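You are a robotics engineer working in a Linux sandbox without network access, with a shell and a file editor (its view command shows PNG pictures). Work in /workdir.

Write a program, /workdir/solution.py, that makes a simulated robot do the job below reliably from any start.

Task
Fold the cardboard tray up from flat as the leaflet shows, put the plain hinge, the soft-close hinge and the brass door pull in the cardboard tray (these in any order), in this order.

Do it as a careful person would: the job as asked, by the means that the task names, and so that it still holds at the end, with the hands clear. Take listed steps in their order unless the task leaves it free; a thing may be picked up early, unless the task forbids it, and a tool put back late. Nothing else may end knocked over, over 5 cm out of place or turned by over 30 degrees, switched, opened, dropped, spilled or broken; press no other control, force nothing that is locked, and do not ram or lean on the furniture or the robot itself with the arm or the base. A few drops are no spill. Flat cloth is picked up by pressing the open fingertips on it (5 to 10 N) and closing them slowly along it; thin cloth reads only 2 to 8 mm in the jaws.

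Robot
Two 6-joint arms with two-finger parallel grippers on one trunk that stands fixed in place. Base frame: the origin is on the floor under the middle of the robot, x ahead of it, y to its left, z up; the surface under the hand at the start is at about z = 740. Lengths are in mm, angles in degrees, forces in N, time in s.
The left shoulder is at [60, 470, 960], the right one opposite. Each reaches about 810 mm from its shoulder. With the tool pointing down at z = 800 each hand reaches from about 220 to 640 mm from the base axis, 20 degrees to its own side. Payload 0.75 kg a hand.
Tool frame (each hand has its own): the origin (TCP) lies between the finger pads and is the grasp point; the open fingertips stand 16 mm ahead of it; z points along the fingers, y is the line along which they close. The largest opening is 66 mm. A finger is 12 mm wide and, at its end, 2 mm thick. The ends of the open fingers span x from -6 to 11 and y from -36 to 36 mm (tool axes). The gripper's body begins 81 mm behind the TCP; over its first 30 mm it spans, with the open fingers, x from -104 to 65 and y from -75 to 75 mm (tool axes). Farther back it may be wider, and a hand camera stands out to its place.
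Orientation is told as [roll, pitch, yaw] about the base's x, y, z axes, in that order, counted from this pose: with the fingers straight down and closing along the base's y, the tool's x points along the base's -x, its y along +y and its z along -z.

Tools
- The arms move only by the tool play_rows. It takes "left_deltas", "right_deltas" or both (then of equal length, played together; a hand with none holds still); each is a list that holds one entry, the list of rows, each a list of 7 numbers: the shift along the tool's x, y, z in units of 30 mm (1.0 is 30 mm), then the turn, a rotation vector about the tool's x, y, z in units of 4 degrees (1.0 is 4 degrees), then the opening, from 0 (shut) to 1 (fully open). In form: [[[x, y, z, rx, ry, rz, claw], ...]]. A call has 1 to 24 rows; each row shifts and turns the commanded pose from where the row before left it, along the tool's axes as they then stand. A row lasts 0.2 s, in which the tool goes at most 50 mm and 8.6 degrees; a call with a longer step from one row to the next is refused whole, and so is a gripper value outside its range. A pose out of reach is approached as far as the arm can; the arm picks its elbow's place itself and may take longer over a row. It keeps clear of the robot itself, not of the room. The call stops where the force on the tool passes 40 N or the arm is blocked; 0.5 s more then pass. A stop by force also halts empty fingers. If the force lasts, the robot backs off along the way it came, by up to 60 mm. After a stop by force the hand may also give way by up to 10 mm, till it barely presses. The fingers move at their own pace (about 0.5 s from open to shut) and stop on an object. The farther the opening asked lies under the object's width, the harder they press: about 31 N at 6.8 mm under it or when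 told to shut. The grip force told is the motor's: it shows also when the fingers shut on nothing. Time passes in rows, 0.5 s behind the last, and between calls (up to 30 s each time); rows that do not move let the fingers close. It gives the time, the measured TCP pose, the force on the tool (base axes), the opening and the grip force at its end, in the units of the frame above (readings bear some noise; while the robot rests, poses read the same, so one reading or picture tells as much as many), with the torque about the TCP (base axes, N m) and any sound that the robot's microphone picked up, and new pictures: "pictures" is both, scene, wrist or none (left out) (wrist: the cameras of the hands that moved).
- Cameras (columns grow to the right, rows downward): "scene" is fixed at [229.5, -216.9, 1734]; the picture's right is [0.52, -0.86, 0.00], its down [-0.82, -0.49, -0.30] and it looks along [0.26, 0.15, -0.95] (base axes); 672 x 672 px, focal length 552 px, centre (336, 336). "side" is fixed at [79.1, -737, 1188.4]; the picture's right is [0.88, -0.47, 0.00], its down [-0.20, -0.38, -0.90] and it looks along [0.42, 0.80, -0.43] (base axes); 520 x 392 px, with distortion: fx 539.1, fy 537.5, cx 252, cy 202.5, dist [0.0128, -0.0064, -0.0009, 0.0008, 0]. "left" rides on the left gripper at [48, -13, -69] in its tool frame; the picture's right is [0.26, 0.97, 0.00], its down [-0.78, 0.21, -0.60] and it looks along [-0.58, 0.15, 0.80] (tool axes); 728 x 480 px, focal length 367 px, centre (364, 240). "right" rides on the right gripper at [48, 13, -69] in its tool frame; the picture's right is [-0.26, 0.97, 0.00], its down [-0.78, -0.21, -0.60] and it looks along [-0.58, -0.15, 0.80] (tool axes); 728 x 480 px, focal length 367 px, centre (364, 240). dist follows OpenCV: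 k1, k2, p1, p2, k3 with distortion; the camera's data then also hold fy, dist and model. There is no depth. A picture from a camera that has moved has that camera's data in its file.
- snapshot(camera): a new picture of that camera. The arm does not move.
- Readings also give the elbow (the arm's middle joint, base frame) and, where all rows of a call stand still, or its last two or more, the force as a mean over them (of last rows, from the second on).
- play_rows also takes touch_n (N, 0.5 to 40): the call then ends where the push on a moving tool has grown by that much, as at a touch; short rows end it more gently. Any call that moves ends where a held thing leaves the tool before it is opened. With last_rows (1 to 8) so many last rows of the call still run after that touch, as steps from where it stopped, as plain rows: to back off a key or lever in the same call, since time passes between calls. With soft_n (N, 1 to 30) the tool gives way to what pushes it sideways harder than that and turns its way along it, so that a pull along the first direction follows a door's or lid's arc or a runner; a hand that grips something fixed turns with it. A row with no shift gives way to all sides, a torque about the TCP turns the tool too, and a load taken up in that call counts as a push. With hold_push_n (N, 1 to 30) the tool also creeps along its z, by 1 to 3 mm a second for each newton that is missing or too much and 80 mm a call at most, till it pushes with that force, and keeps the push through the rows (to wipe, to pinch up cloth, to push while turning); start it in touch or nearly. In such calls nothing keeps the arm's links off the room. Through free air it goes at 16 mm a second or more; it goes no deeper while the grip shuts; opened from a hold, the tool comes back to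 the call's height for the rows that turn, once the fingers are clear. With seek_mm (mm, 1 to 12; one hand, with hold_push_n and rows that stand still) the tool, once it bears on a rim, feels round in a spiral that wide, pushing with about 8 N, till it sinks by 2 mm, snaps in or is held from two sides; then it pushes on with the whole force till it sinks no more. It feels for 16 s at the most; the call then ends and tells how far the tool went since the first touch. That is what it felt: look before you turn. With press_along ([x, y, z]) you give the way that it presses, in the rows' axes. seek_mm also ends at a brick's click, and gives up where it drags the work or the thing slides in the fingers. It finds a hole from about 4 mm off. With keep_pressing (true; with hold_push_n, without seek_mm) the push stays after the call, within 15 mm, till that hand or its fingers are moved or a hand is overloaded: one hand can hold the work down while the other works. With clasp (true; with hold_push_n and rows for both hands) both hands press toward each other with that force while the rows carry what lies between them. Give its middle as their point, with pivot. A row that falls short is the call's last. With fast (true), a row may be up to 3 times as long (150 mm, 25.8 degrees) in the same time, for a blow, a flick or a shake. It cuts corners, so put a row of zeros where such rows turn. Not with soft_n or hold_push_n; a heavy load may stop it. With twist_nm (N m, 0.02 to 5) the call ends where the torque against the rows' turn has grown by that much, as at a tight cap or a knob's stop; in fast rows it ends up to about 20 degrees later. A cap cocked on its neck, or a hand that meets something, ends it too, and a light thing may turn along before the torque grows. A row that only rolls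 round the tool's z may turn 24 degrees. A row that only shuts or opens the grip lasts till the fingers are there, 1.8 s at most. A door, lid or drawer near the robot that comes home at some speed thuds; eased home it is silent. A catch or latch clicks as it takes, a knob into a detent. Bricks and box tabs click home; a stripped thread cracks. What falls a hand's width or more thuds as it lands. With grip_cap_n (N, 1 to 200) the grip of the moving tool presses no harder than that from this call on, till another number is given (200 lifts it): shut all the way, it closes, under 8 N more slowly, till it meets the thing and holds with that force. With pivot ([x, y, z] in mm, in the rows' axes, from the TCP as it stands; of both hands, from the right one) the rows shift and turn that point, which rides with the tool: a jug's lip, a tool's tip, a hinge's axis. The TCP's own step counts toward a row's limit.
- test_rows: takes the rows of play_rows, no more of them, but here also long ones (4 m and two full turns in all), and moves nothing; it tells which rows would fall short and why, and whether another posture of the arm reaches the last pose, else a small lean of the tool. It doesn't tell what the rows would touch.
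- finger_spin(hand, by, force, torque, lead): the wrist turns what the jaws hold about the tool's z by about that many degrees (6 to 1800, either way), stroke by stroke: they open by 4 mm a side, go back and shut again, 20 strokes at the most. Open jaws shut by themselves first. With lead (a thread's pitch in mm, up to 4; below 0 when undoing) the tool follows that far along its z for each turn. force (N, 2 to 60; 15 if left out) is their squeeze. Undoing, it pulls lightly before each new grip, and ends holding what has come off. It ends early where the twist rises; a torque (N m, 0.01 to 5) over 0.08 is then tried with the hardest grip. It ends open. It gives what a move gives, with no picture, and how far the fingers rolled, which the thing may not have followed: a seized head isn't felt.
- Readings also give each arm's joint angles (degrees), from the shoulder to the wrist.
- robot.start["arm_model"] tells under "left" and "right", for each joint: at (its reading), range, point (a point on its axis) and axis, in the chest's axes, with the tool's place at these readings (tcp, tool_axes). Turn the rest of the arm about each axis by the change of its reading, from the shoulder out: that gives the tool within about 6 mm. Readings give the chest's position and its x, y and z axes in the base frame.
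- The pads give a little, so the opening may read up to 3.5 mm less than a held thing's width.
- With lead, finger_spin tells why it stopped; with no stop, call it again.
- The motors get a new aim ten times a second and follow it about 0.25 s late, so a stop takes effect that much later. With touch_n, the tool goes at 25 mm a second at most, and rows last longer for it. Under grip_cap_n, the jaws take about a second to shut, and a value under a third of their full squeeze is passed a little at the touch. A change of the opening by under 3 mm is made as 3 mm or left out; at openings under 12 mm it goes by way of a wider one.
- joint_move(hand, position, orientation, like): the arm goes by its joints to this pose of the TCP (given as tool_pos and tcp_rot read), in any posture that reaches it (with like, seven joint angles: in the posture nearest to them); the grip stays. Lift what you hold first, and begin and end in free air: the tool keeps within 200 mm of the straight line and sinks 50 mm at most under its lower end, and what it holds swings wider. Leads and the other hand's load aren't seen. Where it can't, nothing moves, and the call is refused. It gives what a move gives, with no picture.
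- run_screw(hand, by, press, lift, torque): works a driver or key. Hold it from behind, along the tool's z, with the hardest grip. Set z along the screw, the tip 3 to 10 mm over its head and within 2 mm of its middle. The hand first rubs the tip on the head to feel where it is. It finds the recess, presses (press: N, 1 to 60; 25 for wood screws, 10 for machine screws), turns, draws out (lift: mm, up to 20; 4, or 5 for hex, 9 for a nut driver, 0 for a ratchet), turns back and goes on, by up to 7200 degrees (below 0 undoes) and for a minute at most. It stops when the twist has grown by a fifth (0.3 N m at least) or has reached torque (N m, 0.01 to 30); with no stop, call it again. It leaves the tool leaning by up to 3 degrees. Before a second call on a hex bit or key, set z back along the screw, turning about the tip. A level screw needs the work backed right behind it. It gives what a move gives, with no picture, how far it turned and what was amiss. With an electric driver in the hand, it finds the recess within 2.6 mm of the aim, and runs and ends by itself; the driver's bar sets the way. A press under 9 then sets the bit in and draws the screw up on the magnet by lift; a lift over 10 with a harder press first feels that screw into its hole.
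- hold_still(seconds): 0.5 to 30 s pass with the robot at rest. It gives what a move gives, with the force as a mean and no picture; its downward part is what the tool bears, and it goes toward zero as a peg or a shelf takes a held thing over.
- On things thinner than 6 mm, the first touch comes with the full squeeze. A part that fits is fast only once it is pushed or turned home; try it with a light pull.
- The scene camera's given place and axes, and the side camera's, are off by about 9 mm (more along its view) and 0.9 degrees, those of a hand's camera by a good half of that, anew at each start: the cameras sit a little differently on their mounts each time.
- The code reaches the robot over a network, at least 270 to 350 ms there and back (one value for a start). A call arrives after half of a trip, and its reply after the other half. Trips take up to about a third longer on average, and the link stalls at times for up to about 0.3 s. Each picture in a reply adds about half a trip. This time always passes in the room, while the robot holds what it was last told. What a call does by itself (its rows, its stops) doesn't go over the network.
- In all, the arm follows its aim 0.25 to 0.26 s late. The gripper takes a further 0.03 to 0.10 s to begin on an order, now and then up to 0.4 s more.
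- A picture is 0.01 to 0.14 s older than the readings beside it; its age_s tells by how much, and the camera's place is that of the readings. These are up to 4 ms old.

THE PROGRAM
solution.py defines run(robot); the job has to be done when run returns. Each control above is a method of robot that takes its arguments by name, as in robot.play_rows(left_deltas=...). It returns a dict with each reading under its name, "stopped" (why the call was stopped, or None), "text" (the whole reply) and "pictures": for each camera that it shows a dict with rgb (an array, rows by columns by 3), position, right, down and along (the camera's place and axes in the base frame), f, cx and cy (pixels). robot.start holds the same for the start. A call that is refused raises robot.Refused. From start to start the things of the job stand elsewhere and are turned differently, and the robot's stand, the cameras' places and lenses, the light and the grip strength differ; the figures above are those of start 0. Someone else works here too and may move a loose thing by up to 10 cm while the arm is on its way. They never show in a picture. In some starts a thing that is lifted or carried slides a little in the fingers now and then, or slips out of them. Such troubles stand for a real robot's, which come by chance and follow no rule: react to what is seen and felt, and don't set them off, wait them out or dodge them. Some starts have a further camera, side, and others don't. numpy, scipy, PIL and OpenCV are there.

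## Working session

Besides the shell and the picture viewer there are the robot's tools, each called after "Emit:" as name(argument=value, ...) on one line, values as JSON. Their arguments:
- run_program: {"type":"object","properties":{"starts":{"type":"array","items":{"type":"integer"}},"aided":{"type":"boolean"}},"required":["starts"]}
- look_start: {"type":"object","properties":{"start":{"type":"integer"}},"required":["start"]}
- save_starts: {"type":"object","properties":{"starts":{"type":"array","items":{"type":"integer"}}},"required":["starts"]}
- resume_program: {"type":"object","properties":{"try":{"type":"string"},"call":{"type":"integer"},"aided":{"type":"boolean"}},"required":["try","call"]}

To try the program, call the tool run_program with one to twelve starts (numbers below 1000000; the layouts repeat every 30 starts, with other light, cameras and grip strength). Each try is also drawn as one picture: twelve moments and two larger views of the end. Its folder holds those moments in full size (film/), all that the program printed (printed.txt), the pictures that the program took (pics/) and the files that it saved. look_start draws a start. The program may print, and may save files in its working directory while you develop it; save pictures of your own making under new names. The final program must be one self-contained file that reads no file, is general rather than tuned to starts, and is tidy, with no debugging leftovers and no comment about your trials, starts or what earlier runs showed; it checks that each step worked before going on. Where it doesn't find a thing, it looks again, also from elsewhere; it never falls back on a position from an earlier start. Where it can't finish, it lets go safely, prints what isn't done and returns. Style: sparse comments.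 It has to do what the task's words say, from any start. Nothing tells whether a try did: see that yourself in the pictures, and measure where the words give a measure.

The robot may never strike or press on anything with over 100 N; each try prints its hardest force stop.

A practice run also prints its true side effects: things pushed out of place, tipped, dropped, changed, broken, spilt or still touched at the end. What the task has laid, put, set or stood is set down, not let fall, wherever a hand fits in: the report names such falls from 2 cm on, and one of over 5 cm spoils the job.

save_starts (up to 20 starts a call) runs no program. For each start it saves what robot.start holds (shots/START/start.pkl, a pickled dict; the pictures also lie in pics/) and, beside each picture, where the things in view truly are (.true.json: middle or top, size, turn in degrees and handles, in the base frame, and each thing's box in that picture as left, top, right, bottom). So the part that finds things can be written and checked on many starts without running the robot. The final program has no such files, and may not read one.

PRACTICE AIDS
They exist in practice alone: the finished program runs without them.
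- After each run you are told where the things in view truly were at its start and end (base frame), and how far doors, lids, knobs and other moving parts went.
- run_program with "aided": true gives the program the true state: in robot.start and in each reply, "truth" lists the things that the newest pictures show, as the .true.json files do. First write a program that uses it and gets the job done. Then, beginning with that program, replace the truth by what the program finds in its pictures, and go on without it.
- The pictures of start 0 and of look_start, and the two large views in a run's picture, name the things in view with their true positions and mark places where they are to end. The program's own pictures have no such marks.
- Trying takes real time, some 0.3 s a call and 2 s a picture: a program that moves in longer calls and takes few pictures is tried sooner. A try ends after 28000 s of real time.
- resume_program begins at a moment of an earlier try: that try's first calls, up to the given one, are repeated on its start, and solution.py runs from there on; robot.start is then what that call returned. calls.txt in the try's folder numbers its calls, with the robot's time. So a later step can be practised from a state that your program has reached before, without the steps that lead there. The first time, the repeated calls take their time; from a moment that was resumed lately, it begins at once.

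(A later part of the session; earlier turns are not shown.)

```bash
cd /workdir; ls; ls runs | tail -20; wc -l src/*.py; grep -n "STOP" -A12 runs/094_start1036/log.txt | head -80
```

```text
dev
pics
runs
shots
solution.py
src
start0
092_start1016
092_start1020
092_start1021
092_start1022
092_start1023
092_start1024
092_start1025
092_start1031
092_start1032
093_start1006
093_start1016
093_start1025
094_start1036
094_start1040
094_start1041
094_start1043
094_start1044
094_start1046
094_start1047
094_start1055
  278 src/a_base.py
  287 src/b_vision.py
   92 src/bb_things.py
  102 src/c_calib.py
  141 src/d_station.py
  452 src/e_fold.py
  249 src/f_pack.py
   79 src/g_job.py
 1680 total
34:  STOP 151 stopped in row 20 (right hand): the force on the tool passed its limit at 40 N (the readings are fro ['test:1820', 'work:1660', 'attempt:1805', 'attempt:1639', 'raise_wall:1085'] {'l': array([ 5.5, -4.6, -1.7]), 'r': array([-1.1, -2.1,  0.5])}
35-raise_wall: stopped in row 20 (right hand): the force on the tool passed its limit at 40 N (the readings are from after the stop)
36-== m153 raise_wall(-1, 1) False
37-locate 155 s0.67 [439.2 -12.7] -14.9 e[4.2 0.3]
38-look+1 157 s0.95 [-2.1 -1.1  0.7] 0.0 w-58/59 w+22/21 e-+9/10
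39-look-1 159 s0.99 [-3.8 -1.8  0.3] 0.1 w-59/59 w+22/21 e+-7/9
40-== m159 look_over() True
41-locate 162 s1.00 [438.7 -12.6] -14.9 e[3.7 0.4]
42-  stock 162 p(400,352,0)e(3,1,1)z14 h(458,-386,-136)e(5,1,0)z10 h(638,-266,-138)e(4,1,0)z14
43-locate 170 s0.86 [400.8   2.5] -9.5 e[ 3.8 -0.5]
44-  stock 170 p(400,352,0)e(3,1,1)z14 h(458,-386,-136)e(5,1,0)z10 h(638,-266,-138)e(4,1,0)z14
45-== m170 make_room() True
46-look+1 172 s0.97 [-0.5 -0.7  0.6] 0.4 w-59/59 w+22/21 e-+8/10 e++-3/0
--
71:  STOP 273 stopped in row 17 (left hand): the held thing left the tool; the commanded pose is now the measured  ['work:1660', 'attempt:1805', 'attempt:1639', 'close_end:1253', 'tuck:1191'] {'l': array([ 5.7, -5.2,  2.1]), 'r': array([1.5, 2.1, 2. ])}
72-  > heard: click, click
73-look+1 286 s0.81 [-1.3 -1.9 -0.4] 0.6 w-87/88 w+86/87 e-+87/90 e++86/90 o+91/90 t+88/94 i+92/85
74-== m286 close_end(1,) True
75-look-1 288 s0.99 [-6.1 -1.8 -0.6] 0.8 w-86/88 w+86/87 e--87/88 e+-88/88
76-look-1 291 s0.98 [-6.2 -1.8 -0.6] 0.8 w-86/88 w+86/87 e--87/88 e+-88/88
77-look-1 299 s0.99 [-7.  -1.7 -0.5] 0.9 w-87/88 w+86/87 e--87/88 e+-89/88 t--1/2 i-19/17
78-look-1 306 s0.93 [-5.1 -3.4  0.1] 0.6 w-87/88 w+85/87 e--87/90 e+-89/89 o-46/49 t-8/47 i-63/22
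79-  > heard: click, click
80-look-1 321 s0.95 [-4.3  0.1 -0.3] 0.2 w-89/89 w+87/89 e--87/90 e+-89/90 o-89/90 t-88/94 i-92/85
81-== m321 close_end(-1,) True
82-locate 323 s0.96 [404.4   4.7] -10.8 e[ 3.4 -0.3]
83-  stock 323 p(400,352,0)e(3,1,1)z14 h(458,-386,-136)e(5,1,0)z10 h(638,-266,-138)e(4,1,0)z14
```

```bash
cd /workdir; sed -n 1,70p runs/094_start1036/log.txt | cut -c1-260; cat src/e_fold.py
```

```text
locate 2 s1.00 [498.5  43.1] -19.9 e[-0.5 -6.9]
locate 39 s1.00 [498.5  43.1] -19.9 e[-0.5 -6.9]
== m39 calibrate() True
locate 41 s1.00 [502.  51.] -20.2 e[3. 1.]
  stock 41 p(408,280,-170)e(2,0,-1)z14 h(462,-346,-136)e(5,0,1)z10 h(638,-266,-138)e(4,1,0)z14
  seen 43 0.90 p(408,280,-168)e(2,0,1)z14
  take 46 [-1.3  2.   7.7] w 9.6 32.3 lean 0
  held 47 brass [ 1.4 -0.4 -5.8] tilt 0 w 9.6
locate 52 s1.00 [502.  51.] -20.2 e[3. 1.]
  stock 52 p(400,352,0)e(3,1,1)z14 h(462,-346,-136)e(5,0,1)z10 h(638,-266,-138)e(4,1,0)z14
  seen 54 0.76 h(462,-346,-136)e(5,0,1)z10
  take 59 [-0.1 -0.3  9. ] w 16.0 32.3 lean 0
  held 60 plain [ 3.8  3.3 -1.6] tilt 0 w 16.0
locate 66 s1.00 [502.   51.1] -20.2 e[3.  1.1]
  stock 66 p(400,352,0)e(3,1,1)z14 h(458,-386,-136)e(5,1,0)z10 h(638,-266,-138)e(4,1,0)z14
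locate 74 s0.89 [405.3  -0.7] -8.9 e[3.3 0.3]
  stock 74 p(400,352,0)e(3,1,1)z14 h(458,-386,-136)e(5,1,0)z10 h(638,-266,-138)e(4,1,0)z14
== m74 make_room() True
look+1 76 s0.97 [-2.3 -0.9  0.8] 0.2 
look+1 79 s0.99 [-2.5 -1.   1. ] 0.2 
look+1 87 s0.99 [-2.5 -0.4  0.7] 0.3 e-+11/12
look+1 95 s0.99 [-2.6 -0.7  0.7] 0.4 e-+27/28
look+1 106 s0.99 [-2.  -0.6  0.7] 0.7 w-29/29 e-+26/28
look+1 110 s0.99 [-2.2 -0.5  0.9] 0.6 w-23/22 e-+8/10
== m112 start_wall(-1, 1) True
look-1 114 s0.99 [-5.4 -1.3  0.4] 0.6 w-24/22
look-1 117 s0.99 [-5.6 -1.3  0.5] 0.6 w-24/22
look-1 125 s0.98 [-4.2 -1.3 -0.1] -0.2 w-24/22 e+-19/21
look-1 138 s0.99 [-3.8 -1.   0.5] -0.3 w-24/23 w+28/28 e+-20/22
look-1 142 s0.99 [-4.2 -1.4  0.5] -0.3 w-24/23 w+19/20 e+-7/8
== m144 start_wall(1, -1) True
look+1 146 s0.99 [-3.5 -0.2  1.3] -0.1 w-22/23 w+21/20 e-+9/10
look+1 149 s1.00 [-3.8 -0.2  1.4] -0.1 w-22/23 w+22/20 e-+9/10
  STOP 151 stopped in row 20 (right hand): the force on the tool passed its limit at 40 N (the readings are fro ['test:1820', 'work:1660', 'attempt:1805', 'attempt:1639', 'raise_wall:1085'] {'l': array([ 5.5, -4.6, -1.7]), 'r': array([-1.1, -2.1,  0.5])}
raise_wall: stopped in row 20 (right hand): the force on the tool passed its limit at 40 N (the readings are from after the stop)
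== m153 raise_wall(-1, 1) False
locate 155 s0.67 [439.2 -12.7] -14.9 e[4.2 0.3]
look+1 157 s0.95 [-2.1 -1.1  0.7] 0.0 w-58/59 w+22/21 e-+9/10
look-1 159 s0.99 [-3.8 -1.8  0.3] 0.1 w-59/59 w+22/21 e+-7/9
== m159 look_over() True
locate 162 s1.00 [438.7 -12.6] -14.9 e[3.7 0.4]
  stock 162 p(400,352,0)e(3,1,1)z14 h(458,-386,-136)e(5,1,0)z10 h(638,-266,-138)e(4,1,0)z14
locate 170 s0.86 [400.8   2.5] -9.5 e[ 3.8 -0.5]
  stock 170 p(400,352,0)e(3,1,1)z14 h(458,-386,-136)e(5,1,0)z10 h(638,-266,-138)e(4,1,0)z14
== m170 make_room() True
look+1 172 s0.97 [-0.5 -0.7  0.6] 0.4 w-59/59 w+22/21 e-+8/10 e++-3/0
look-1 174 s0.92 [-3.7 -0.1 -0.3] 0.5 w-60/59 w+22/21 e+-8/9
== m174 review() True
look+1 176 s0.96 [-1.8 -0.1  0.4] 0.3 w-59/59 w+24/21 e-+8/10 e++-3/0
look+1 179 s0.96 [-2.1 -0.1  0.6] 0.3 w-59/59 w+24/21 e-+8/10 e++-3/0
look+1 184 s0.81 [-4.  -1.2  0.6] -0.3 w-84/89 w+24/21 e-+-3/-3 e++-3/0
== m186 raise_wall(-1, 1) True
look-1 188 s0.94 [-3.2 -1.2  0.1] -0.1 w-88/89 w+21/21 e---3/-12 e+-7/9
look-1 191 s0.93 [-2.6 -0.9 -0.3] -0.2 w-89/89 w+21/21 e---3/-12 e+-8/9
look-1 196 s0.91 [-4.5 -1.5 -0.1] -0.1 w-87/89 w+84/86 e---3/-12 e+--3/-2
== m198 raise_wall(1, -1) True
look+1 200 s0.87 [-2.7 -0.9  0.8] 0.1 w-86/89 w+84/86 e-+-4/-3 e++-7/-6
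look+1 203 s0.85 [-3.1 -0.5  0.8] 0.1 w-86/89 w+84/86 e-+-4/-3 e++-7/-6
look+1 213 s0.86 [-2.5 -0.8  0.5] 0.3 w-81/90 w+84/86 e-+87/88 e++-7/-6
look+1 222 s0.86 [-3.9 -0.9 -0.3] 0.0 w-80/90 w+85/87 e-+87/88 e++87/90 t+-3/-0
== m224 fold_ears(1,) True
look-1 226 s0.87 [-3.4 -0.8 -0.4] 0.3 w-89/89 w+84/87 e---3/-12 e+--3/-2
look-1 229 s0.95 [-3.8 -0.8  0.2] 0.1 w-88/89 w+84/87 e---3/-12 e+--3/-2
look-1 239 s0.95 [-2.4 -0.3 -0.2] -0.1 w-87/87 w+84/87 e--87/88 e+--3/-2
look-1 248 s0.96 [-5.6 -2.  -0.5] 0.5 w-86/87 w+86/87 e--87/88 e+-88/88
== m250 fold_ears(-1,) True
look+1 252 s0.89 [-2.  -0.5 -0.3] 0.8 w-86/88 w+87/87 e-+87/88 e++86/89 t+-3/1 i+4/0
look+1 255 s0.95 [-2.1 -0.6 -0.2] 0.8 w-86/88 w+86/87 e-+87/88 e++86/89 t+-4/1 i+5/0
look+1 263 s0.96 [-2.  -0.3 -0.3] 0.9 w-86/88 w+86/87 e-+87/88 e++86/89 t+2/2 i+14/14
look+1 270 s0.97 [-1.5 -0.5 -0.4] 0.8 w-86/88 w+85/87 e-+87/89 e++86/90 o+49/49 t+2/10 i+66/56


# ---------------------------------------------------------------- folding

HOME, HOME_YAW = np.array([402, 0, TABLE]), -7.5
HOLD = 14


def finger_toward(axes, direction, gap=OPEN):
    return fingertip(np.sign(axes[:, 1] @ direction), gap)


def flap_face(outer, top, inner, distance):
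    """In the tray's y and z: a point on the inner wall's outer face, and the normal into that face."""
    def along(angle):
        return np.array([cos(angle), sin(angle)])

    last = outer + top + inner
    middle = [HALF_Y, CARD / 2] + 52 * along(outer) + 4.8 * along(outer + top) + distance * along(last)
    return middle - CARD / 2 * along(last + 90), along(last + 90)


class Folder(Station):
    """Folds the tray: one hand holds it down while the other works at its own end."""

    def __init__(self, robot):
        super().__init__(robot)
        self.retries, self.raised, self.latched = 0, set(), set()

    def leaning(self, end, lean):
        return tool_axes(-UP - end * self.tray.y * tan(lean), self.tray.y, -self.tray.x)

    def expect(self, angles):
        self.tray = self.tray.bent(angles)

    def confirm(self, crease, least):
        if self.tray.angles[crease] < least:
            raise Setback(f"the {crease[0]} crease stands at only {self.tray.angles[crease]:.0f} degrees")

    def hold(self, end, spot, lean):
        """Holds the tray down at that spot for work at that end."""
        holder = self.arms[-end]
        self.lift(holder, 100)
        holder.swing(self.tray.at(*spot, 100), self.leaning(-end, lean), gap=0)
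        self.inspect(end)
        if not self.in_place(35):
            raise Setback("the tray has left its working place")
        holder.to(self.tray.at(*spot, 12))
        self.move()
        holder.to(on_table(holder.planned()[0], CARD + 1), force=-UP * HOLD, resting=True)
        self.move()
        self.inspect(end)

    def unpress(self, arm):
        p = arm.point()
        arm.to(p, force=-UP * 8, rows=3, resting=True)
        arm.to(p + UP * 12, rows=4)

    def release(self, end):
        holder = self.arms[-end]
        self.unpress(holder)
        self.lift(holder, 85)
        self.move()
        self.ready(holder)
        self.move()

    def peel(self, end, x, length, radius, top):
        """Presses a fingertip against a flat flap's far edge and carries that edge up."""
        arm, holder, outward = self.arms[end], self.arms[-end], self.tray.y * end
        axes, edge = self.leaning(end, 5), self.tray.at(x, end * length)
        at, push, sink = finger_toward(axes, outward), 4.5, (1, 2.2, 0.2, 3.2)[self.retries % 4]
        arm.swing(edge + outward * 4 + UP * 85, axes, at)
        arm.to(edge + outward * 4 + UP * 7, at=at)
        self.move()
        arm.to(edge + outward * 4 - UP * sink, at=at, step=3)
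        self.move(learn=False)
        arm.to(edge - UP * sink, at=at, force=-outward * push, rows=6)
        holder.by(ZERO, force=-UP * HOLD + outward * push * 0.7, rows=6, resting=True)
        self.move()
        edge, angle = np.r_[arm.point(at)[:2], edge[2]], -np.degrees(sink / radius)
        while angle < top:
            angle += np.degrees(np.interp(angle, [0, 8, 20], [0.5, 0.8, 2]) / radius)
            radial = outward * cos(angle) + UP * sin(angle)
            arm.add(arm.solve(edge + (radial - outward) * radius, axes, at, arm.goal), at=at,
                    force=-radial * push * np.interp(angle, [20, 50], [1, 0.7]))
        self.move()
        holder.by(ZERO, force=-UP * HOLD, resting=True)
        p = arm.point(at)
        arm.to(p + UP * 3, at=at, rows=3)
        arm.to(np.r_[(edge + outward * 15)[:2], p[2] + 8], at=at)
        self.move()

    def pinch(self, arm, p, axes):
        for gap in (50, 34, 18, 0, 0, 0):
            arm.to(p, axes, gap=gap)
        self.move()
        if not 0.3 < arm.width < 6:
            raise Setback("the fingers missed the card")

    def wall_axes(self, side, angle):
        """The directions up a long wall and into the tray from it."""
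        across = self.tray.x * side
        return across * cos(angle) + UP * sin(angle), UP * cos(angle) - across * sin(angle)

    def roll(self, side, end):
        """Takes a raised ear and bends its wall up with it."""
        arm, outward, root = self.arms[end], self.tray.y * end, self.tray.at(side * HALF_X, end * EAR_ROOT, CARD / 2)

        def pose(angle):
            up, inward = self.wall_axes(side, angle)
            along = outward * cos(42) + inward * sin(42)
            return root + up * 28 + along * 44, tool_axes(-along * cos(25) - up * sin(25),
                                                          inward * cos(42) - outward * sin(42), self.tray.x * side)

        p, axes = pose(0)
        lower = finger_toward(axes, -UP)
        under = on_table(p + axes @ (lower - TIP), np.interp(self.tray.angles["ear", side, end], [9, 18], [7, 10]))
        arm.swing(under + outward * 35 + UP * 50, axes, lower)
        arm.to(under + outward * 35, at=lower)
        self.arrive(arm)
        arm.to(under, at=lower, step=10)
        self.move()
        self.pinch(arm, p, axes)
        for angle in range(5, 61, 5):
            arm.to(*pose(angle), force=self.wall_axes(side, angle)[1] * 1.5)
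        self.move()
        for angle in range(55, 29, -5):
            arm.to(*pose(angle))
        arm.by(ZERO, gap=30, rows=3)
        arm.by(-arm.planned()[1][:, 2] * 45)
        self.move()
        self.expect({("wall", side): 28, ("ear", side, end): 20})

    def flatten(self, side, end):
        """Pushes a bent ear back into line with its wall."""
        arm, outward = self.arms[end], self.tray.y * end
        up, inward = self.wall_axes(side, self.tray.angles["wall", side])
        p = self.tray.at(side * HALF_X, end * (EAR_ROOT + 50), CARD / 2) + up * 22
        arm.swing(p + inward * 50, tool_axes(-UP - outward * tan(15), self.tray.x, outward), gap=0)
        arm.to(p + inward * 20)
        self.move()
        arm.to(p - inward * 1.5, step=5)
        arm.by(ZERO, rows=8)
        self.move(learn=False)
        arm.to(p + inward * 20, step=8)
        self.expect({("wall", side): 20, ("ear", side, end): 7})

    def start_wall(self, side, end):
        """Gives a long wall enough of a bend for a finger to get under it."""
        wall, ear = ("wall", side), ("ear", side, end)
        self.hold(end, (side * 55, -end * 20), 30)
        if self.tray.angles[wall] < 15:
            for _ in range(2):
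                if self.tray.angles[ear] < 12:
                    self.peel(end, side * 90, EAR_END, EAR_END - EAR_ROOT, 46)
                    self.inspect(end, ear)
            self.confirm(ear, 9)
            self.roll(side, end)
            self.inspect(end, wall, ear)
        if self.tray.angles[ear] > 12:
            self.flatten(side, end)
            self.inspect(end, wall, ear)
        self.confirm(wall, 15)
        self.release(end)

    def raise_wall(self, side, end):
        """Bends a long wall well past upright, so that it springs back to upright."""
        arm, wall = self.arms[end], ("wall", side)
        self.hold(end, (-side * 15, -end * 68), 25)
        across, outward, lean = self.tray.x * side, self.tray.y * end, 18 if side > 0 else 14
        axes = tool_axes(-UP - across * tan(lean) - outward * tan(22 if side > 0 else 14), across, outward)
        at, root = finger_toward(axes, across), self.tray.at(side * HALF_X, end * 65)

        def contact(angle):
            up, inward = self.wall_axes(side, angle)
            along_finger = self.wall_axes(side, max(angle, 85 - lean))[0]
            return root + up * WALL - along_finger * 12 + (UP - inward) * CARD / 2

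        arm.swing(root + across * 60 + UP * 85, axes, at)
        arm.to(root + across * 58 + UP * 12, at=at)
        self.move()
        for angle in np.linspace(26, 150 + 2 * side, 21):
            push = self.wall_axes(side, angle)[1] * np.interp(angle, [26, 40], [0, 1.8])
            arm.to(contact(angle), at=at, force=push, step=8)
        self.move()
        self.wait(8)
        for angle in np.linspace(148, 70, 6):
            arm.to(contact(angle), at=at)
        self.expect({wall: 86, ("ear", side, end): -3, ("ear", side, -end): -3})
        self.inspect(end, wall)
        self.confirm(wall, max(80 - 3 * self.retries, 65))
        self.raised.add(side)
        self.release(end)

    def fold_ear(self, side, end):
        """Takes an ear from above and bends it well past square."""
        arm, ear, skew = self.arms[end], ("ear", side, end), 9 if side > 0 else 0
        outward, root = self.tray.y * end, self.tray.at(side * HALF_X, end * EAR_ROOT, CARD / 2)

        def pose(angle, wall=88):
            up, inward = self.wall_axes(side, wall)
            along, normal = outward * cos(angle) + inward * sin(angle), inward * cos(angle) - outward * sin(angle)
            return root + up * 32 + along * 48, tool_axes(along * tan(skew) - up, normal, along * side)

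        # Raising a wall can leave its ears splayed, so the fingers come down a little to the outside.
        start = max(self.tray.angles[ear], -3)
        (p, axes), astride = pose(start), pose(start - 15)[0]
        arm.swing(astride + UP * 50, axes, gap=OPEN)
        self.move()
        arm.to(astride, step=15)
        self.move()
        self.pinch(arm, p, axes)
        for angle in np.linspace(start, 151, 27)[1:]:
            arm.to(*pose(angle), force=unit(pose(angle + 1)[0] - pose(angle)[0]) * 0.4)
        self.move()
        self.wait(7)
        if arm.width < 0.3:
            raise Setback("the ear slipped out of the fingers")
        for angle in np.linspace(151, 86, 12)[1:]:
            arm.to(*pose(angle))
        arm.by(ZERO, gap=24, rows=3)
        self.expect({ear: 87})
        self.inspect(end)

    def fold_ears(self, end):
        self.hold(end, (0, -end * (135 if self.tray.angles["outer", -end] < 8 else 42)), 10)
        for side in (-1, 1):
            if self.tray.angles["ear", side, end] < 70:
                self.fold_ear(side, end)
        self.release(end)

    def rear(self, end):
        """Gets under a peeled end flap, stands it up and bends its inner wall over."""
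        arm, outward, axes = self.arms[end], self.tray.y * end, self.leaning(end, 28)
        at = finger_toward(axes, outward)

        def reach(y, z, **options):
            arm.to(self.tray.at(0, end * y, z), at=at, **options)

        arm.swing(self.tray.at(0, end * 230, 70), axes, at)
        reach(226, 30)
        reach(224, 5, step=10)
        self.move()
        reach(207, 4, step=6)
        for outer, bend in ((3, 15), (20, 28), (45, 35), (70, 38), (90, 40), (90, 60), (90, 80), (90, 100), (90, 115)):
            p, normal = flap_face(outer, bend / 2, bend / 2, 38)
            reach(*p, force=(outward * normal[0] + UP * normal[1]) * (0.5 if bend < 50 else 1.1), step=8)
        self.move()
        self.wait(4)
        for outer, bend in ((90, 90), (88, 62), (70, 58), (45, 55), (30, 50)):
            reach(*flap_face(outer, bend / 2, bend / 2, 38)[0], step=15)
        arm.by(outward * 15 + UP * 75)
        self.move()
        self.expect(flap_angles(end, 50, 64))

    def tuck(self, end):
        """Rolls the inner wall over the ears and down, with the other finger behind the outer wall.

        A flap that has sprung back from an earlier tuck is first stood up by that other finger.
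        """
        arm, outward, outer = self.arms[end], self.tray.y * end, self.tray.angles["outer", end]

        def reach(y, z, lean, gap, finger=-1, **options):
            axes = self.leaning(end, lean)
            arm.to(self.tray.at(43, end * y, z), axes, finger_toward(axes, outward * finger, gap), gap, **options)

        axes = self.leaning(end, 25)
        arm.swing(self.tray.at(43, end * 180, 125), axes, finger_toward(axes, -outward))
        stages = [(90, bend) for bend in (110, 120, 130, 140, 150, 160, 172)]
        if self.tray.bend(end) < 85:
            reach(180, 65, 25, OPEN, step=20)
            stages = [(50, 55), (70, 55), (90, 58), (90, 75), (90, 90), (90, 100)] + stages
        else:
            behind = HALF_Y + 52 * cos(outer) + 8
            reach(behind, 90, 20, OPEN, finger=1)
            reach(behind, max(52 * sin(outer) - 10, 4), 20, OPEN, finger=1, step=10)
            reach(HALF_Y + 12, 41, 20, OPEN, finger=1, step=6)
            for gap in (OPEN, 58, 50, 42, 36):
                reach(HALF_Y + 1, 41, 25, gap, finger=1, force=-outward * 1.5, step=4, rows=2)
        self.move()
        self.expect(flap_angles(end, 50, 105))
        for outer, bend in stages:
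            top, lean = np.clip(bend - 128, 8, 54), np.interp(bend, [70, 115, 145, 170], [45, 25, 25, 0])
            # The finger goes deep and closes while rising, which keeps the tabs from jamming on the floor.
            p, normal = flap_face(outer, top, bend - top, np.interp(bend, [120, 150, 172], [30, 41, 32]))
            gap = (HALF_Y + CARD / 2 - p[0]) / cos(lean) + 3 * (bend < 140) if outer == 90 else OPEN
            # The outer wall must be upright before the inner one meets the ears, or it drags them in under it.
            push = np.interp(bend, [100, 130], [0.9, 0])
            reach(*p, lean, gap, step=8, rows=4 if 105 < bend < 135 else 2,
                  force=UP * normal[1] * (bend < 150) - outward * push)
        self.move(learn=False)
        if arm.point()[2] > TABLE + 38:
            raise Setback("the inner wall did not go down")

    def squeeze(self, end):
        """Squeezes the tucked wall flat, which brings its tabs over their slots, and keeps a light pinch on it."""
        arm = self.arms[end]
        for _ in range(4):
            arm.by(ZERO, gap=0, rows=5)
            self.move(learn=False)
            if arm.width < 7:
                arm.by(ZERO, force=-UP * 3, rows=5)
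                return self.move(grip_cap_n=6)
            arm.by(UP * 3, gap=arm.width + 4, rows=3)
        raise Setback("the inner wall does not close up")

    def latch(self, end):
        """The holder moves to the ridge of the pinched wall and presses the tabs home."""
        arm, holder, outward = self.arms[end], self.arms[-end], self.tray.y * end
        pointing = -UP + (self.tray.x * sin(58) + outward * cos(58)) * tan(35)
        ridge = self.tray.at(-52, end * 103, 55)
        pinched = self.tray.bent({("outer", end): 90, ("top", end): 65, ("inner", end): 114})
        self.unpress(holder)
        self.lift(holder, 78)
        holder.to(ridge - outward * 90 + UP * 20, tool_axes(pointing, np.cross(pointing, outward), -outward))
        for offset, force in ((0.5, 19), (-2.5, 22), (3.5, 22), (0.5, 25)):
            if self.clicks:
                break
            holder.to(ridge + UP * 20)
            self.move()
            seen, share, _ = fit_tray(self.hand_view(holder), pinched, ridge, SPREAD, [("wall", -1)],
                                      (45, 30, 20, 12, 8, 5, 3, 3))
            if share > 0.5:
                ridge, pinched = on_table(seen.at(*pinched.local(ridge)), 55), seen
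            holder.to(ridge + outward * offset + UP * 8, step=8)
            self.arrive(holder)
            holder.by(-UP * 8, step=3)
            holder.by(ZERO, force=-UP * force, rows=8, resting=True)
            self.move()
            self.unpress(holder)
            self.move()
        holder.by(UP * 10 - outward * 90)
        self.move()
        arm.by(ZERO, gap=OPEN, rows=4)
        self.lift(arm, 100)
        self.move(grip_cap_n=200)
        self.ready(holder)

    def close_end(self, end):
        outer, *_ = flap = ("outer", end), ("top", end), ("inner", end)
        self.hold(end, (-25, -end * 42), 15)
        bend = self.tray.bend(end)
        if bend < 85 and self.tray.angles[outer] < max(25, 75 - bend):
            if bend < 10:
                self.peel(end, 0, FLAP_END, FLAP_END - TOP_ROOT - 2.4, 55)
                self.inspect(end, *flap)
                if self.tray.bend(end) < 10:
                    raise Setback("the end flap still lies flat")
            self.rear(end)
            self.inspect(end, *flap)
            self.confirm(outer, 25)
        self.clicks = 0
        self.tuck(end)
        self.squeeze(end)
        self.latch(end)
        if self.clicks or self.retries > 6:
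            self.latched.add(end)
            self.expect(flap_angles(end, 90, 180))
        self.inspect(end, *flap)
        if end in self.open_ends():
            raise Setback("the tabs did not go home")

    def open_ends(self):
        return [end for end in self.arms if end not in self.latched or self.tray.angles["outer", end] < 82]

    def next_fold(self):
        """The leaflet's first step that is still to do, with its arguments."""
        angles = self.tray.angles
        if all(angle < 45 for crease, angle in angles.items() if crease[0] == "ear"):
            for side in (-1, 1):
                if angles["wall", side] < 15 or angles["wall", side] < 60 and angles["ear", side, -side] > 15:
                    return self.start_wall, side, -side
            for side in (-1, 1):
                if side not in self.raised or angles["wall", side] < 60:
                    return self.raise_wall, side, -side
        for end in self.open_ends():
            if min(angles["ear", side, end] for side in (-1, 1)) < 70:
                return self.fold_ears, end
        return self.close_end, self.open_ends()[0]

    def review(self):
        """Looks at the creases afresh; a folded ear has no outline of its own to go by."""
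        unsure = [crease for crease, angle in self.tray.angles.items() if crease[0] != "ear" or angle < 70]
        sights = [self.inspect(end, *[c for c in unsure if c[0] == "wall" or c[-1] == end]) for end in self.arms]
        for end in self.open_ends():
            if self.tray.angles["outer", end] > 12:
                self.tray = scan_crease(self.tray, ("outer", end), sights)

    def way_home(self):
        return np.r_[(HOME - self.tray.origin)[:2], 0, 0, 0, HOME_YAW - self.tray.yaw]

    def in_place(self, leeway):
        motion = self.way_home()
        return norm(motion[:2]) < leeway and abs(motion[5]) < leeway / 3

    def drag_path(self, end, y, motion):
        """Poses of a fingertip that takes the tray through this motion, or None if they are out of reach."""
        tray, arm = self.tray, self.arms[end]
        stages = [tray.moved(motion * k, tray.origin)
                  for k in np.linspace(0, 1, int((norm(motion[:3]) + 2.5 * abs(motion[5])) / 7) + 2)]
        stances = [(0, 15, 0), (-25, 15, 0), (-25, 15, 40)]
        if max(tray.angles.values()) < 35:
            stances += [(-45, 25, 0), (-45, 25, 40), (-45, 35, 40)]
        for x, lean, spin in stances:
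            axes = tray.axes.T @ turn(UP * spin * end) @ self.leaning(end, lean)
            path = [(stage.at(x, end * y, CARD + 1), stage.axes @ axes) for stage in stages]
            if all(arm.reaches(p + UP * height, a) for p, a in (path[0], path[-1]) for height in (0, 90)):
                return path
        return None

    def drag(self):
        """Slides the tray toward its working place under pressing fingertips; it takes two to turn it."""
        motion = self.way_home()
        spots = {end: 135 if self.tray.angles["outer", end] < 8 else 42 for end in self.arms}
        paths = {self.arms[end]: self.drag_path(end, y, motion) for end, y in spots.items()}
        if not all(paths.values()) or sum(spots.values()) < 150:
            end, motion[5] = (1 if self.tray.origin[1] > 0 else -1), 0
            paths = {self.arms[end]: self.drag_path(end, 42, motion) or self.drag_path(end, spots[end], motion)}
        if not all(paths.values()):
            raise GiveUp("the tray is out of reach")
        for arm, ((p, axes), *_) in paths.items():
            arm.swing(p + UP * 90, axes, gap=0)
            arm.to(p + UP * 10)
        self.move()
        for arm, path in paths.items():
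            arm.to(path[0][0], force=-UP * 8, resting=True)
        self.move()
        for arm, path in paths.items():
            for (before, _), (p, axes) in zip(path, path[1:]):
                arm.add(arm.solve(p, axes, TIP, arm.goal), force=-UP * 8 + unit(p - before) * 3.2)
        self.move()
        for arm in paths:
            self.unpress(arm)
        self.move()

    def tug(self, end, motion):
        """Slides the finished tray through a motion by an end wall."""
        arm, tray = self.arms[end], self.tray
        axes = tray.axes.T @ self.leaning(end, 0)
        stages = [tray.moved(motion * k, tray.origin) for k in np.linspace(0, 1, 5)]
        path = [(stage.at(0, end * 103, 36), stage.axes @ axes) for stage in stages]
        arm.swing(path[0][0] + UP * 90, path[0][1], gap=36)
        arm.to(path[0][0] + UP * 35)
        self.arrive(arm)
        arm.to(path[0][0], step=12)
        arm.by(ZERO, gap=0, rows=6)
        for pose in path[1:]:
            arm.to(*pose, step=8)
        self.move(learn=False, grip_cap_n=12)
        arm.by(ZERO, gap=30, rows=4)
        self.lift(arm, 130)
        self.move(grip_cap_n=200)
```

```bash
cd /workdir; cat src/a_base.py src/g_job.py
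```

```text
"""Folds the cardboard tray, then puts the two hinges and the door pull in it.

Units are mm, degrees and N. The tray's frame has x across it and y along it. A `side` is -1 for
the long wall nearer the robot and 1 for the other; an `end` is 1 on the left and -1 on the right.
"""
import collections
import contextlib
import itertools
import re

import cv2
import numpy as np
from scipy.optimize import least_squares
from scipy.spatial.transform import Rotation

TABLE = 740.0
AHEAD, LEFT, UP = np.eye(3)
ZERO = np.zeros(3)


class Setback(Exception):
    """A step did not go as planned and has to be taken up afresh."""


class GiveUp(Exception):
    """The job cannot be finished."""


def sin(a):
    return np.sin(np.radians(a))


def cos(a):
    return np.cos(np.radians(a))


def tan(a):
    return np.tan(np.radians(a))


def heading(v):
    return np.degrees(np.arctan2(v[1], v[0]))


def wrap(a, period=360):
    return (a + period / 2) % period - period / 2


def norm(v):
    return np.linalg.norm(v, axis=-1)


def unit(v):
    return np.asarray(v) / np.maximum(norm(v), 1e-9)[..., None]


def turn(rotvec):
    return cv2.Rodrigues(np.radians(np.array(rotvec, float)))[0]


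def turn_of(matrix):
    return Rotation.from_matrix(matrix).as_rotvec(degrees=True)


def on_table(p, height=0.0):
    return np.array([p[0], p[1], TABLE + height])


# ---------------------------------------------------------------- arms

JOINT_LOW = np.array([-175, -104, 2, -175, -105, -175.0])
JOINT_HIGH = np.array([175, 70, 178, 175, 126, 175.0])
STIFFNESS = np.array([43, 265, 227, 12, 60, 10.4])  # N m / rad
FRICTION_LAG = np.array([0.13, 0.66, 0.45, 0.17, 0.24, 0.2])
OPEN = 66


def tool_axes(pointing, closing, camera_side):
    z = unit(pointing)
    y = unit(closing - z * (z @ closing))
    if np.cross(y, z) @ camera_side < 0:
        y = -y
    return np.column_stack([np.cross(y, z), y, z])


def fingertip(finger=0, gap=OPEN):
    """The tip of finger -1 or 1 in the tool frame; 0 is the point between them."""
    return np.array([3.8, finger * gap / 2, 16.4])


TIP = fingertip()


def joint_margin(q):
    return -np.inf if q is None else min((q - JOINT_LOW).min(), (JOINT_HIGH - q).min())


class Arm:
    """Plans a hand's way in joint space, allowing for the joints' offsets, friction and give."""

    def __init__(self, end, reply):
        self.end = end
        self.name = "left" if end > 0 else "right"
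        self.shoulder = np.array([60.0, 470.0 * end, 960.0])
        self.offsets = np.zeros(6)
        self.mount, self.neutral = np.zeros(6), 0.0
        self.bias = np.array([0, -0.2, 0, 0, 0, 0.0])
        self.update(reply)
        self.command, self.gap = self.reading, min(self.width, OPEN)
        self.forget_plan()

    def update(self, reply):
        rpy = Rotation.from_euler("xyz", reply[self.name + "_tcp_rot"], degrees=True)
        self.reading = np.array(reply[self.name + "_tool_pos"], float), rpy.as_matrix() * [-1, 1, -1]
        self.q = self.ik(*self.reading, np.delete(reply[self.name + "_joint angles"], 2))
        self.width = reply[self.name + "_finger_gap"]
        self.grip = reply[self.name + "_finger_force"]

    def forget_plan(self):
        self.goal, self.way, self.sense, self.force = self.q.copy(), [], np.zeros(6), ZERO

    def chain(self, q):
        """The tool's pose, and each joint's axis with a point on it."""
        p, frame, joints = self.shoulder, np.eye(3), []
        roll = -self.end * UP
        links = ZERO, (60, 0, 300), (0, 0, 300), ZERO, ZERO, (0, 0, 200)
        for angle, axis, link in zip(q, (roll, LEFT, LEFT, roll, LEFT, roll), links):
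            joints.append((p, frame @ axis))
            frame = frame @ turn(axis * angle)
            p = p + frame @ link
        return p, frame, joints

    def fk(self, q):
        return self.chain(q)[:2]

    def ik(self, p, axes, near=None):
        wrist = p - 200 * axes[:, 2] - self.shoulder
        upper, crank, radius = np.hypot(60, 300), heading((300, 60)), norm(wrist[:2])
        c = (wrist @ wrist - upper ** 2 - 300 ** 2) / (600 * upper)
        if abs(c) > 1:
            return None
        bend = np.degrees(np.arccos(c))
        pitch = heading((wrist[2], radius)) - heading((upper + 300 * c, 300 * sin(bend)))
        m = (turn(UP * heading(wrist)) @ turn(LEFT * (pitch + bend))).T @ axes
        q = np.array([-self.end * heading(wrist), pitch - crank, bend + crank, -self.end * heading(m[:, 2]),
                      heading((m[2, 2], norm(m[:2, 2]))), -self.end * heading((-m[2, 0], m[2, 1]))])
        if near is None:
            return q
        postures = [near + wrap(p - near) for p in (q, q + [0, 0, 0, 180, -2 * q[4], 180])]
        return min(postures, key=lambda p: np.abs(p - near).sum())

    def point(self, at=TIP):
        p, axes = self.fk(self.q + self.offsets)
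        return p + axes @ at

    def planned(self, at=TIP):
        p, axes = self.fk(self.goal + self.offsets)
        return p + axes @ at, axes

    def reaches(self, p, axes, at=TIP, margin=4):
        return joint_margin(self.ik(p - axes @ at, axes)) > margin

    def solve(self, p, axes, at, near=None):
        q = self.ik(p - axes @ at, axes, None if near is None else near + self.offsets)
        if joint_margin(q) < -1:
            raise Setback(f"the {self.name} hand cannot reach {p.round()}")
        return q - self.offsets

    def add(self, q, gap=None, force=ZERO, at=TIP, resting=False):
        """Appends a waypoint at which `at` pushes with `force`."""
        p, axes, joints = self.chain(q)
        torque = np.array([np.cross(axis, p + axes @ at - origin) @ force for origin, axis in joints]) / 1000
        self.sense = np.zeros(6) if resting else np.clip(self.sense + (q - self.goal) / 0.15, -1, 1)
        self.goal, self.force = q, force
        self.gap = self.gap if gap is None else min(gap, OPEN)
        aim = q + FRICTION_LAG * self.sense + self.bias + np.degrees(torque / STIFFNESS)
        self.way.append((*self.fk(np.clip(aim, JOINT_LOW + 0.2, JOINT_HIGH - 0.2)), self.gap / OPEN))

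    def to(self, p, axes=None, at=TIP, gap=None, force=ZERO, step=30, rows=1, resting=False):
        """Takes `at` along a straight line to p."""
        p0, axes0 = self.planned(at)
        w = ZERO if axes is None else turn_of(axes0.T @ axes)
        force0 = self.force
        n = np.ceil(max(rows, norm(p - p0) / step, norm(w) / 6, norm(force - force0) / 3))
        for k in np.arange(1, n + 1) / n:
            q = self.solve(p0 + (p - p0) * k, axes0 @ turn(w * k), at, self.goal)
            self.add(q, gap, force0 + (force - force0) * k, at, resting)

    def by(self, shift, **options):
        self.to(self.planned()[0] + shift, **options)

    def aim_anew(self):
        miss = self.goal - self.q
        self.bias += miss
        self.sense = np.where(np.abs(miss) > 0.1, np.sign(miss), self.sense)
        self.add(self.goal)

    def swing(self, p, axes, at=TIP, gap=None):
        """Takes `at` to p by turning all joints evenly."""
        q0, q1 = self.goal, self.solve(p, axes, at)
        n = int(max(np.abs(q1 - q0) / [3, 3, 3, 5, 5, 7])) + 1
        for k in range(1, n + 1):
            self.add(q0 + (q1 - q0) * k / n, gap)

    def rows(self, waypoints):
        rows = []
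        for p, axes, claw in waypoints:
            p0, axes0 = self.command
            shift, w = axes0.T @ (p - p0), turn_of(axes0.T @ axes)
            n = int(max(norm(shift) / 48, norm(w) / 8.3)) + 1
            for k in range(n):
                rows.append(np.r_[turn(w * k / n).T @ shift / n / 30, w / n / 4, claw].tolist())
            self.command = p, axes
        return rows


class Rig:
    """Plays the arms' plans on the robot."""

    def __init__(self, robot):
        self.robot = robot
        self.arms = {end: Arm(end, robot.start) for end in (1, -1)}
        self.clicks = 0

    def note(self, reply):
        for arm in self.arms.values():
            arm.update(reply)
        self.clicks += sum(line.count("click") for line in reply["text"].split("\n") if "heard" in line)

    def play(self, waypoints, options):
        rows = {arm.name + "_deltas": arm.rows(way) for arm, way in waypoints.items()}
        count = max(map(len, rows.values()))
        for r in rows.values():
            r += [[0, 0, 0, 0, 0, 0, r[-1][6]]] * (count - len(r))
        for i in range(0, count, 24):
            reply = self.robot.play_rows(**{k: [r[i:i + 24]] for k, r in rows.items()}, **options)
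            self.note(reply)
            if reply["stopped"]:
                return reply["stopped"]
        return None

    def move(self, learn=True, carrying=False, **options):
        """Plays what is planned. Card that springs out of the fingers is no reason to stop."""
        todo = {arm: arm.way for arm in self.arms.values() if arm.way}
        moved = list(todo)
        while todo:
            stopped = self.play({arm: way[:24] for arm, way in todo.items()}, options)
            done = 24
            if stopped and (carrying or "left the tool" not in stopped):
                for arm in self.arms.values():
                    arm.command = arm.reading
                raise Setback(stopped.split(";")[0])
            if stopped:
                row = re.search(r"row (\d+)", stopped)
                done = int(row[1]) - 1 if row else 0
                for arm in self.arms.values():
                    way = todo.get(arm, [(*arm.command, arm.gap / OPEN)])
                    todo[arm] = way + way[-1:] * (done + 1 - len(way))
                    arm.command = arm.reading
            todo = {arm: way[done:] for arm, way in todo.items() if way[done:]}
        for arm in moved:
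            arm.way = []
            if learn and not arm.force.any():
                arm.bias += 0.7 * np.clip(arm.goal - arm.q, -1, 1) * np.abs(arm.sense)

    def arrive(self, arm, **options):
        """Plays a move that ends in free air, and corrects it until the hand is there."""
        self.move(learn=False, **options)
        for _ in range(2):
            if 2 < norm(arm.point() - arm.planned()[0]) < 15:
                arm.aim_anew()
                self.move(learn=False, **options)

    def wait(self, seconds):
        self.note(self.robot.hold_still(seconds=seconds))

    def picture(self, camera):
        return self.robot.snapshot(camera=camera)["pictures"][camera]


# ---------------------------------------------------------------- the job

class Job(Packer):
    def __init__(self, robot):
        super().__init__(robot)
        self.tries = collections.Counter()

    def let_go(self):
        """Puts back what a hand holds, frees both hands and raises them."""
        for arm in self.arms.values():
            arm.forget_plan()
        taken, self.taken = self.taken, None
        if taken and taken[0].width > 5:
            self.bring(*taken, over_walls=130)
            self.set_down(*taken)
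        holders = [arm for arm in self.arms.values() if arm.width < 0.5 and arm.point()[2] < TABLE + 8]
        for arm in holders:
            arm.by(ZERO, force=-UP * 8, resting=True)
        for arm in sorted(self.arms.values(), key=holders.__contains__):
            gap = 24 if arm.width < 3 else OPEN if self.open_ends() else arm.width + 13
            arm.by(ZERO, gap=0 if arm in holders else gap, rows=4, resting=True)
            if arm.point()[2] < TABLE + 100:
                with contextlib.suppress(Setback):
                    arm.by(-arm.planned()[1][:, 2] * 40, step=10)
                self.lift(arm, 130)
            self.move(learn=False, grip_cap_n=200)

    def attempt(self, step, *arguments):
        """Does a step; after a setback, frees the hands and tells that it failed."""
        key = step.__name__, *arguments
        self.retries = self.tries[key]
        self.tries[key] += 1
        if self.retries >= 16:
            raise GiveUp(f"{step.__name__} does not succeed")
        try:
            step(*arguments)
            return True
        except Setback as setback:
            print(f"{step.__name__}: {setback}")
        self.persist(self.let_go)
        return False

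    def persist(self, step):
        while not self.attempt(step):
            pass
        del self.tries[step.__name__,]

    def look_over(self):
        self.survey()
        self.review()

    def work(self):
        self.persist(self.calibrate)
        self.persist(self.make_room)
        while self.open_ends() or self.lacking():
            while self.open_ends():
                if not self.attempt(*self.next_fold()):
                    for step in (self.look_over, self.make_room, self.review):
                        self.persist(step)
            self.persist(self.make_room)
            while self.lacking():
                self.attempt(self.pack)
                self.persist(self.make_room)
            self.persist(self.look_over)
            self.persist(self.take_stock)


def run(robot):
    job = Job(robot)
    try:
        job.work()
        print("The tray is folded and holds both hinges and the pull.")
    except (GiveUp, robot.Refused) as reason:
        with contextlib.suppress(GiveUp, robot.Refused):
            job.persist(job.let_go)
        undone = ["fold the tray"] * bool(job.open_ends()) + [f"put a {kind} in it" for kind in job.lacking()]
        print(f"Stopped, as {reason}. Not done: {', '.join(undone) or 'the last check'}.")
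```

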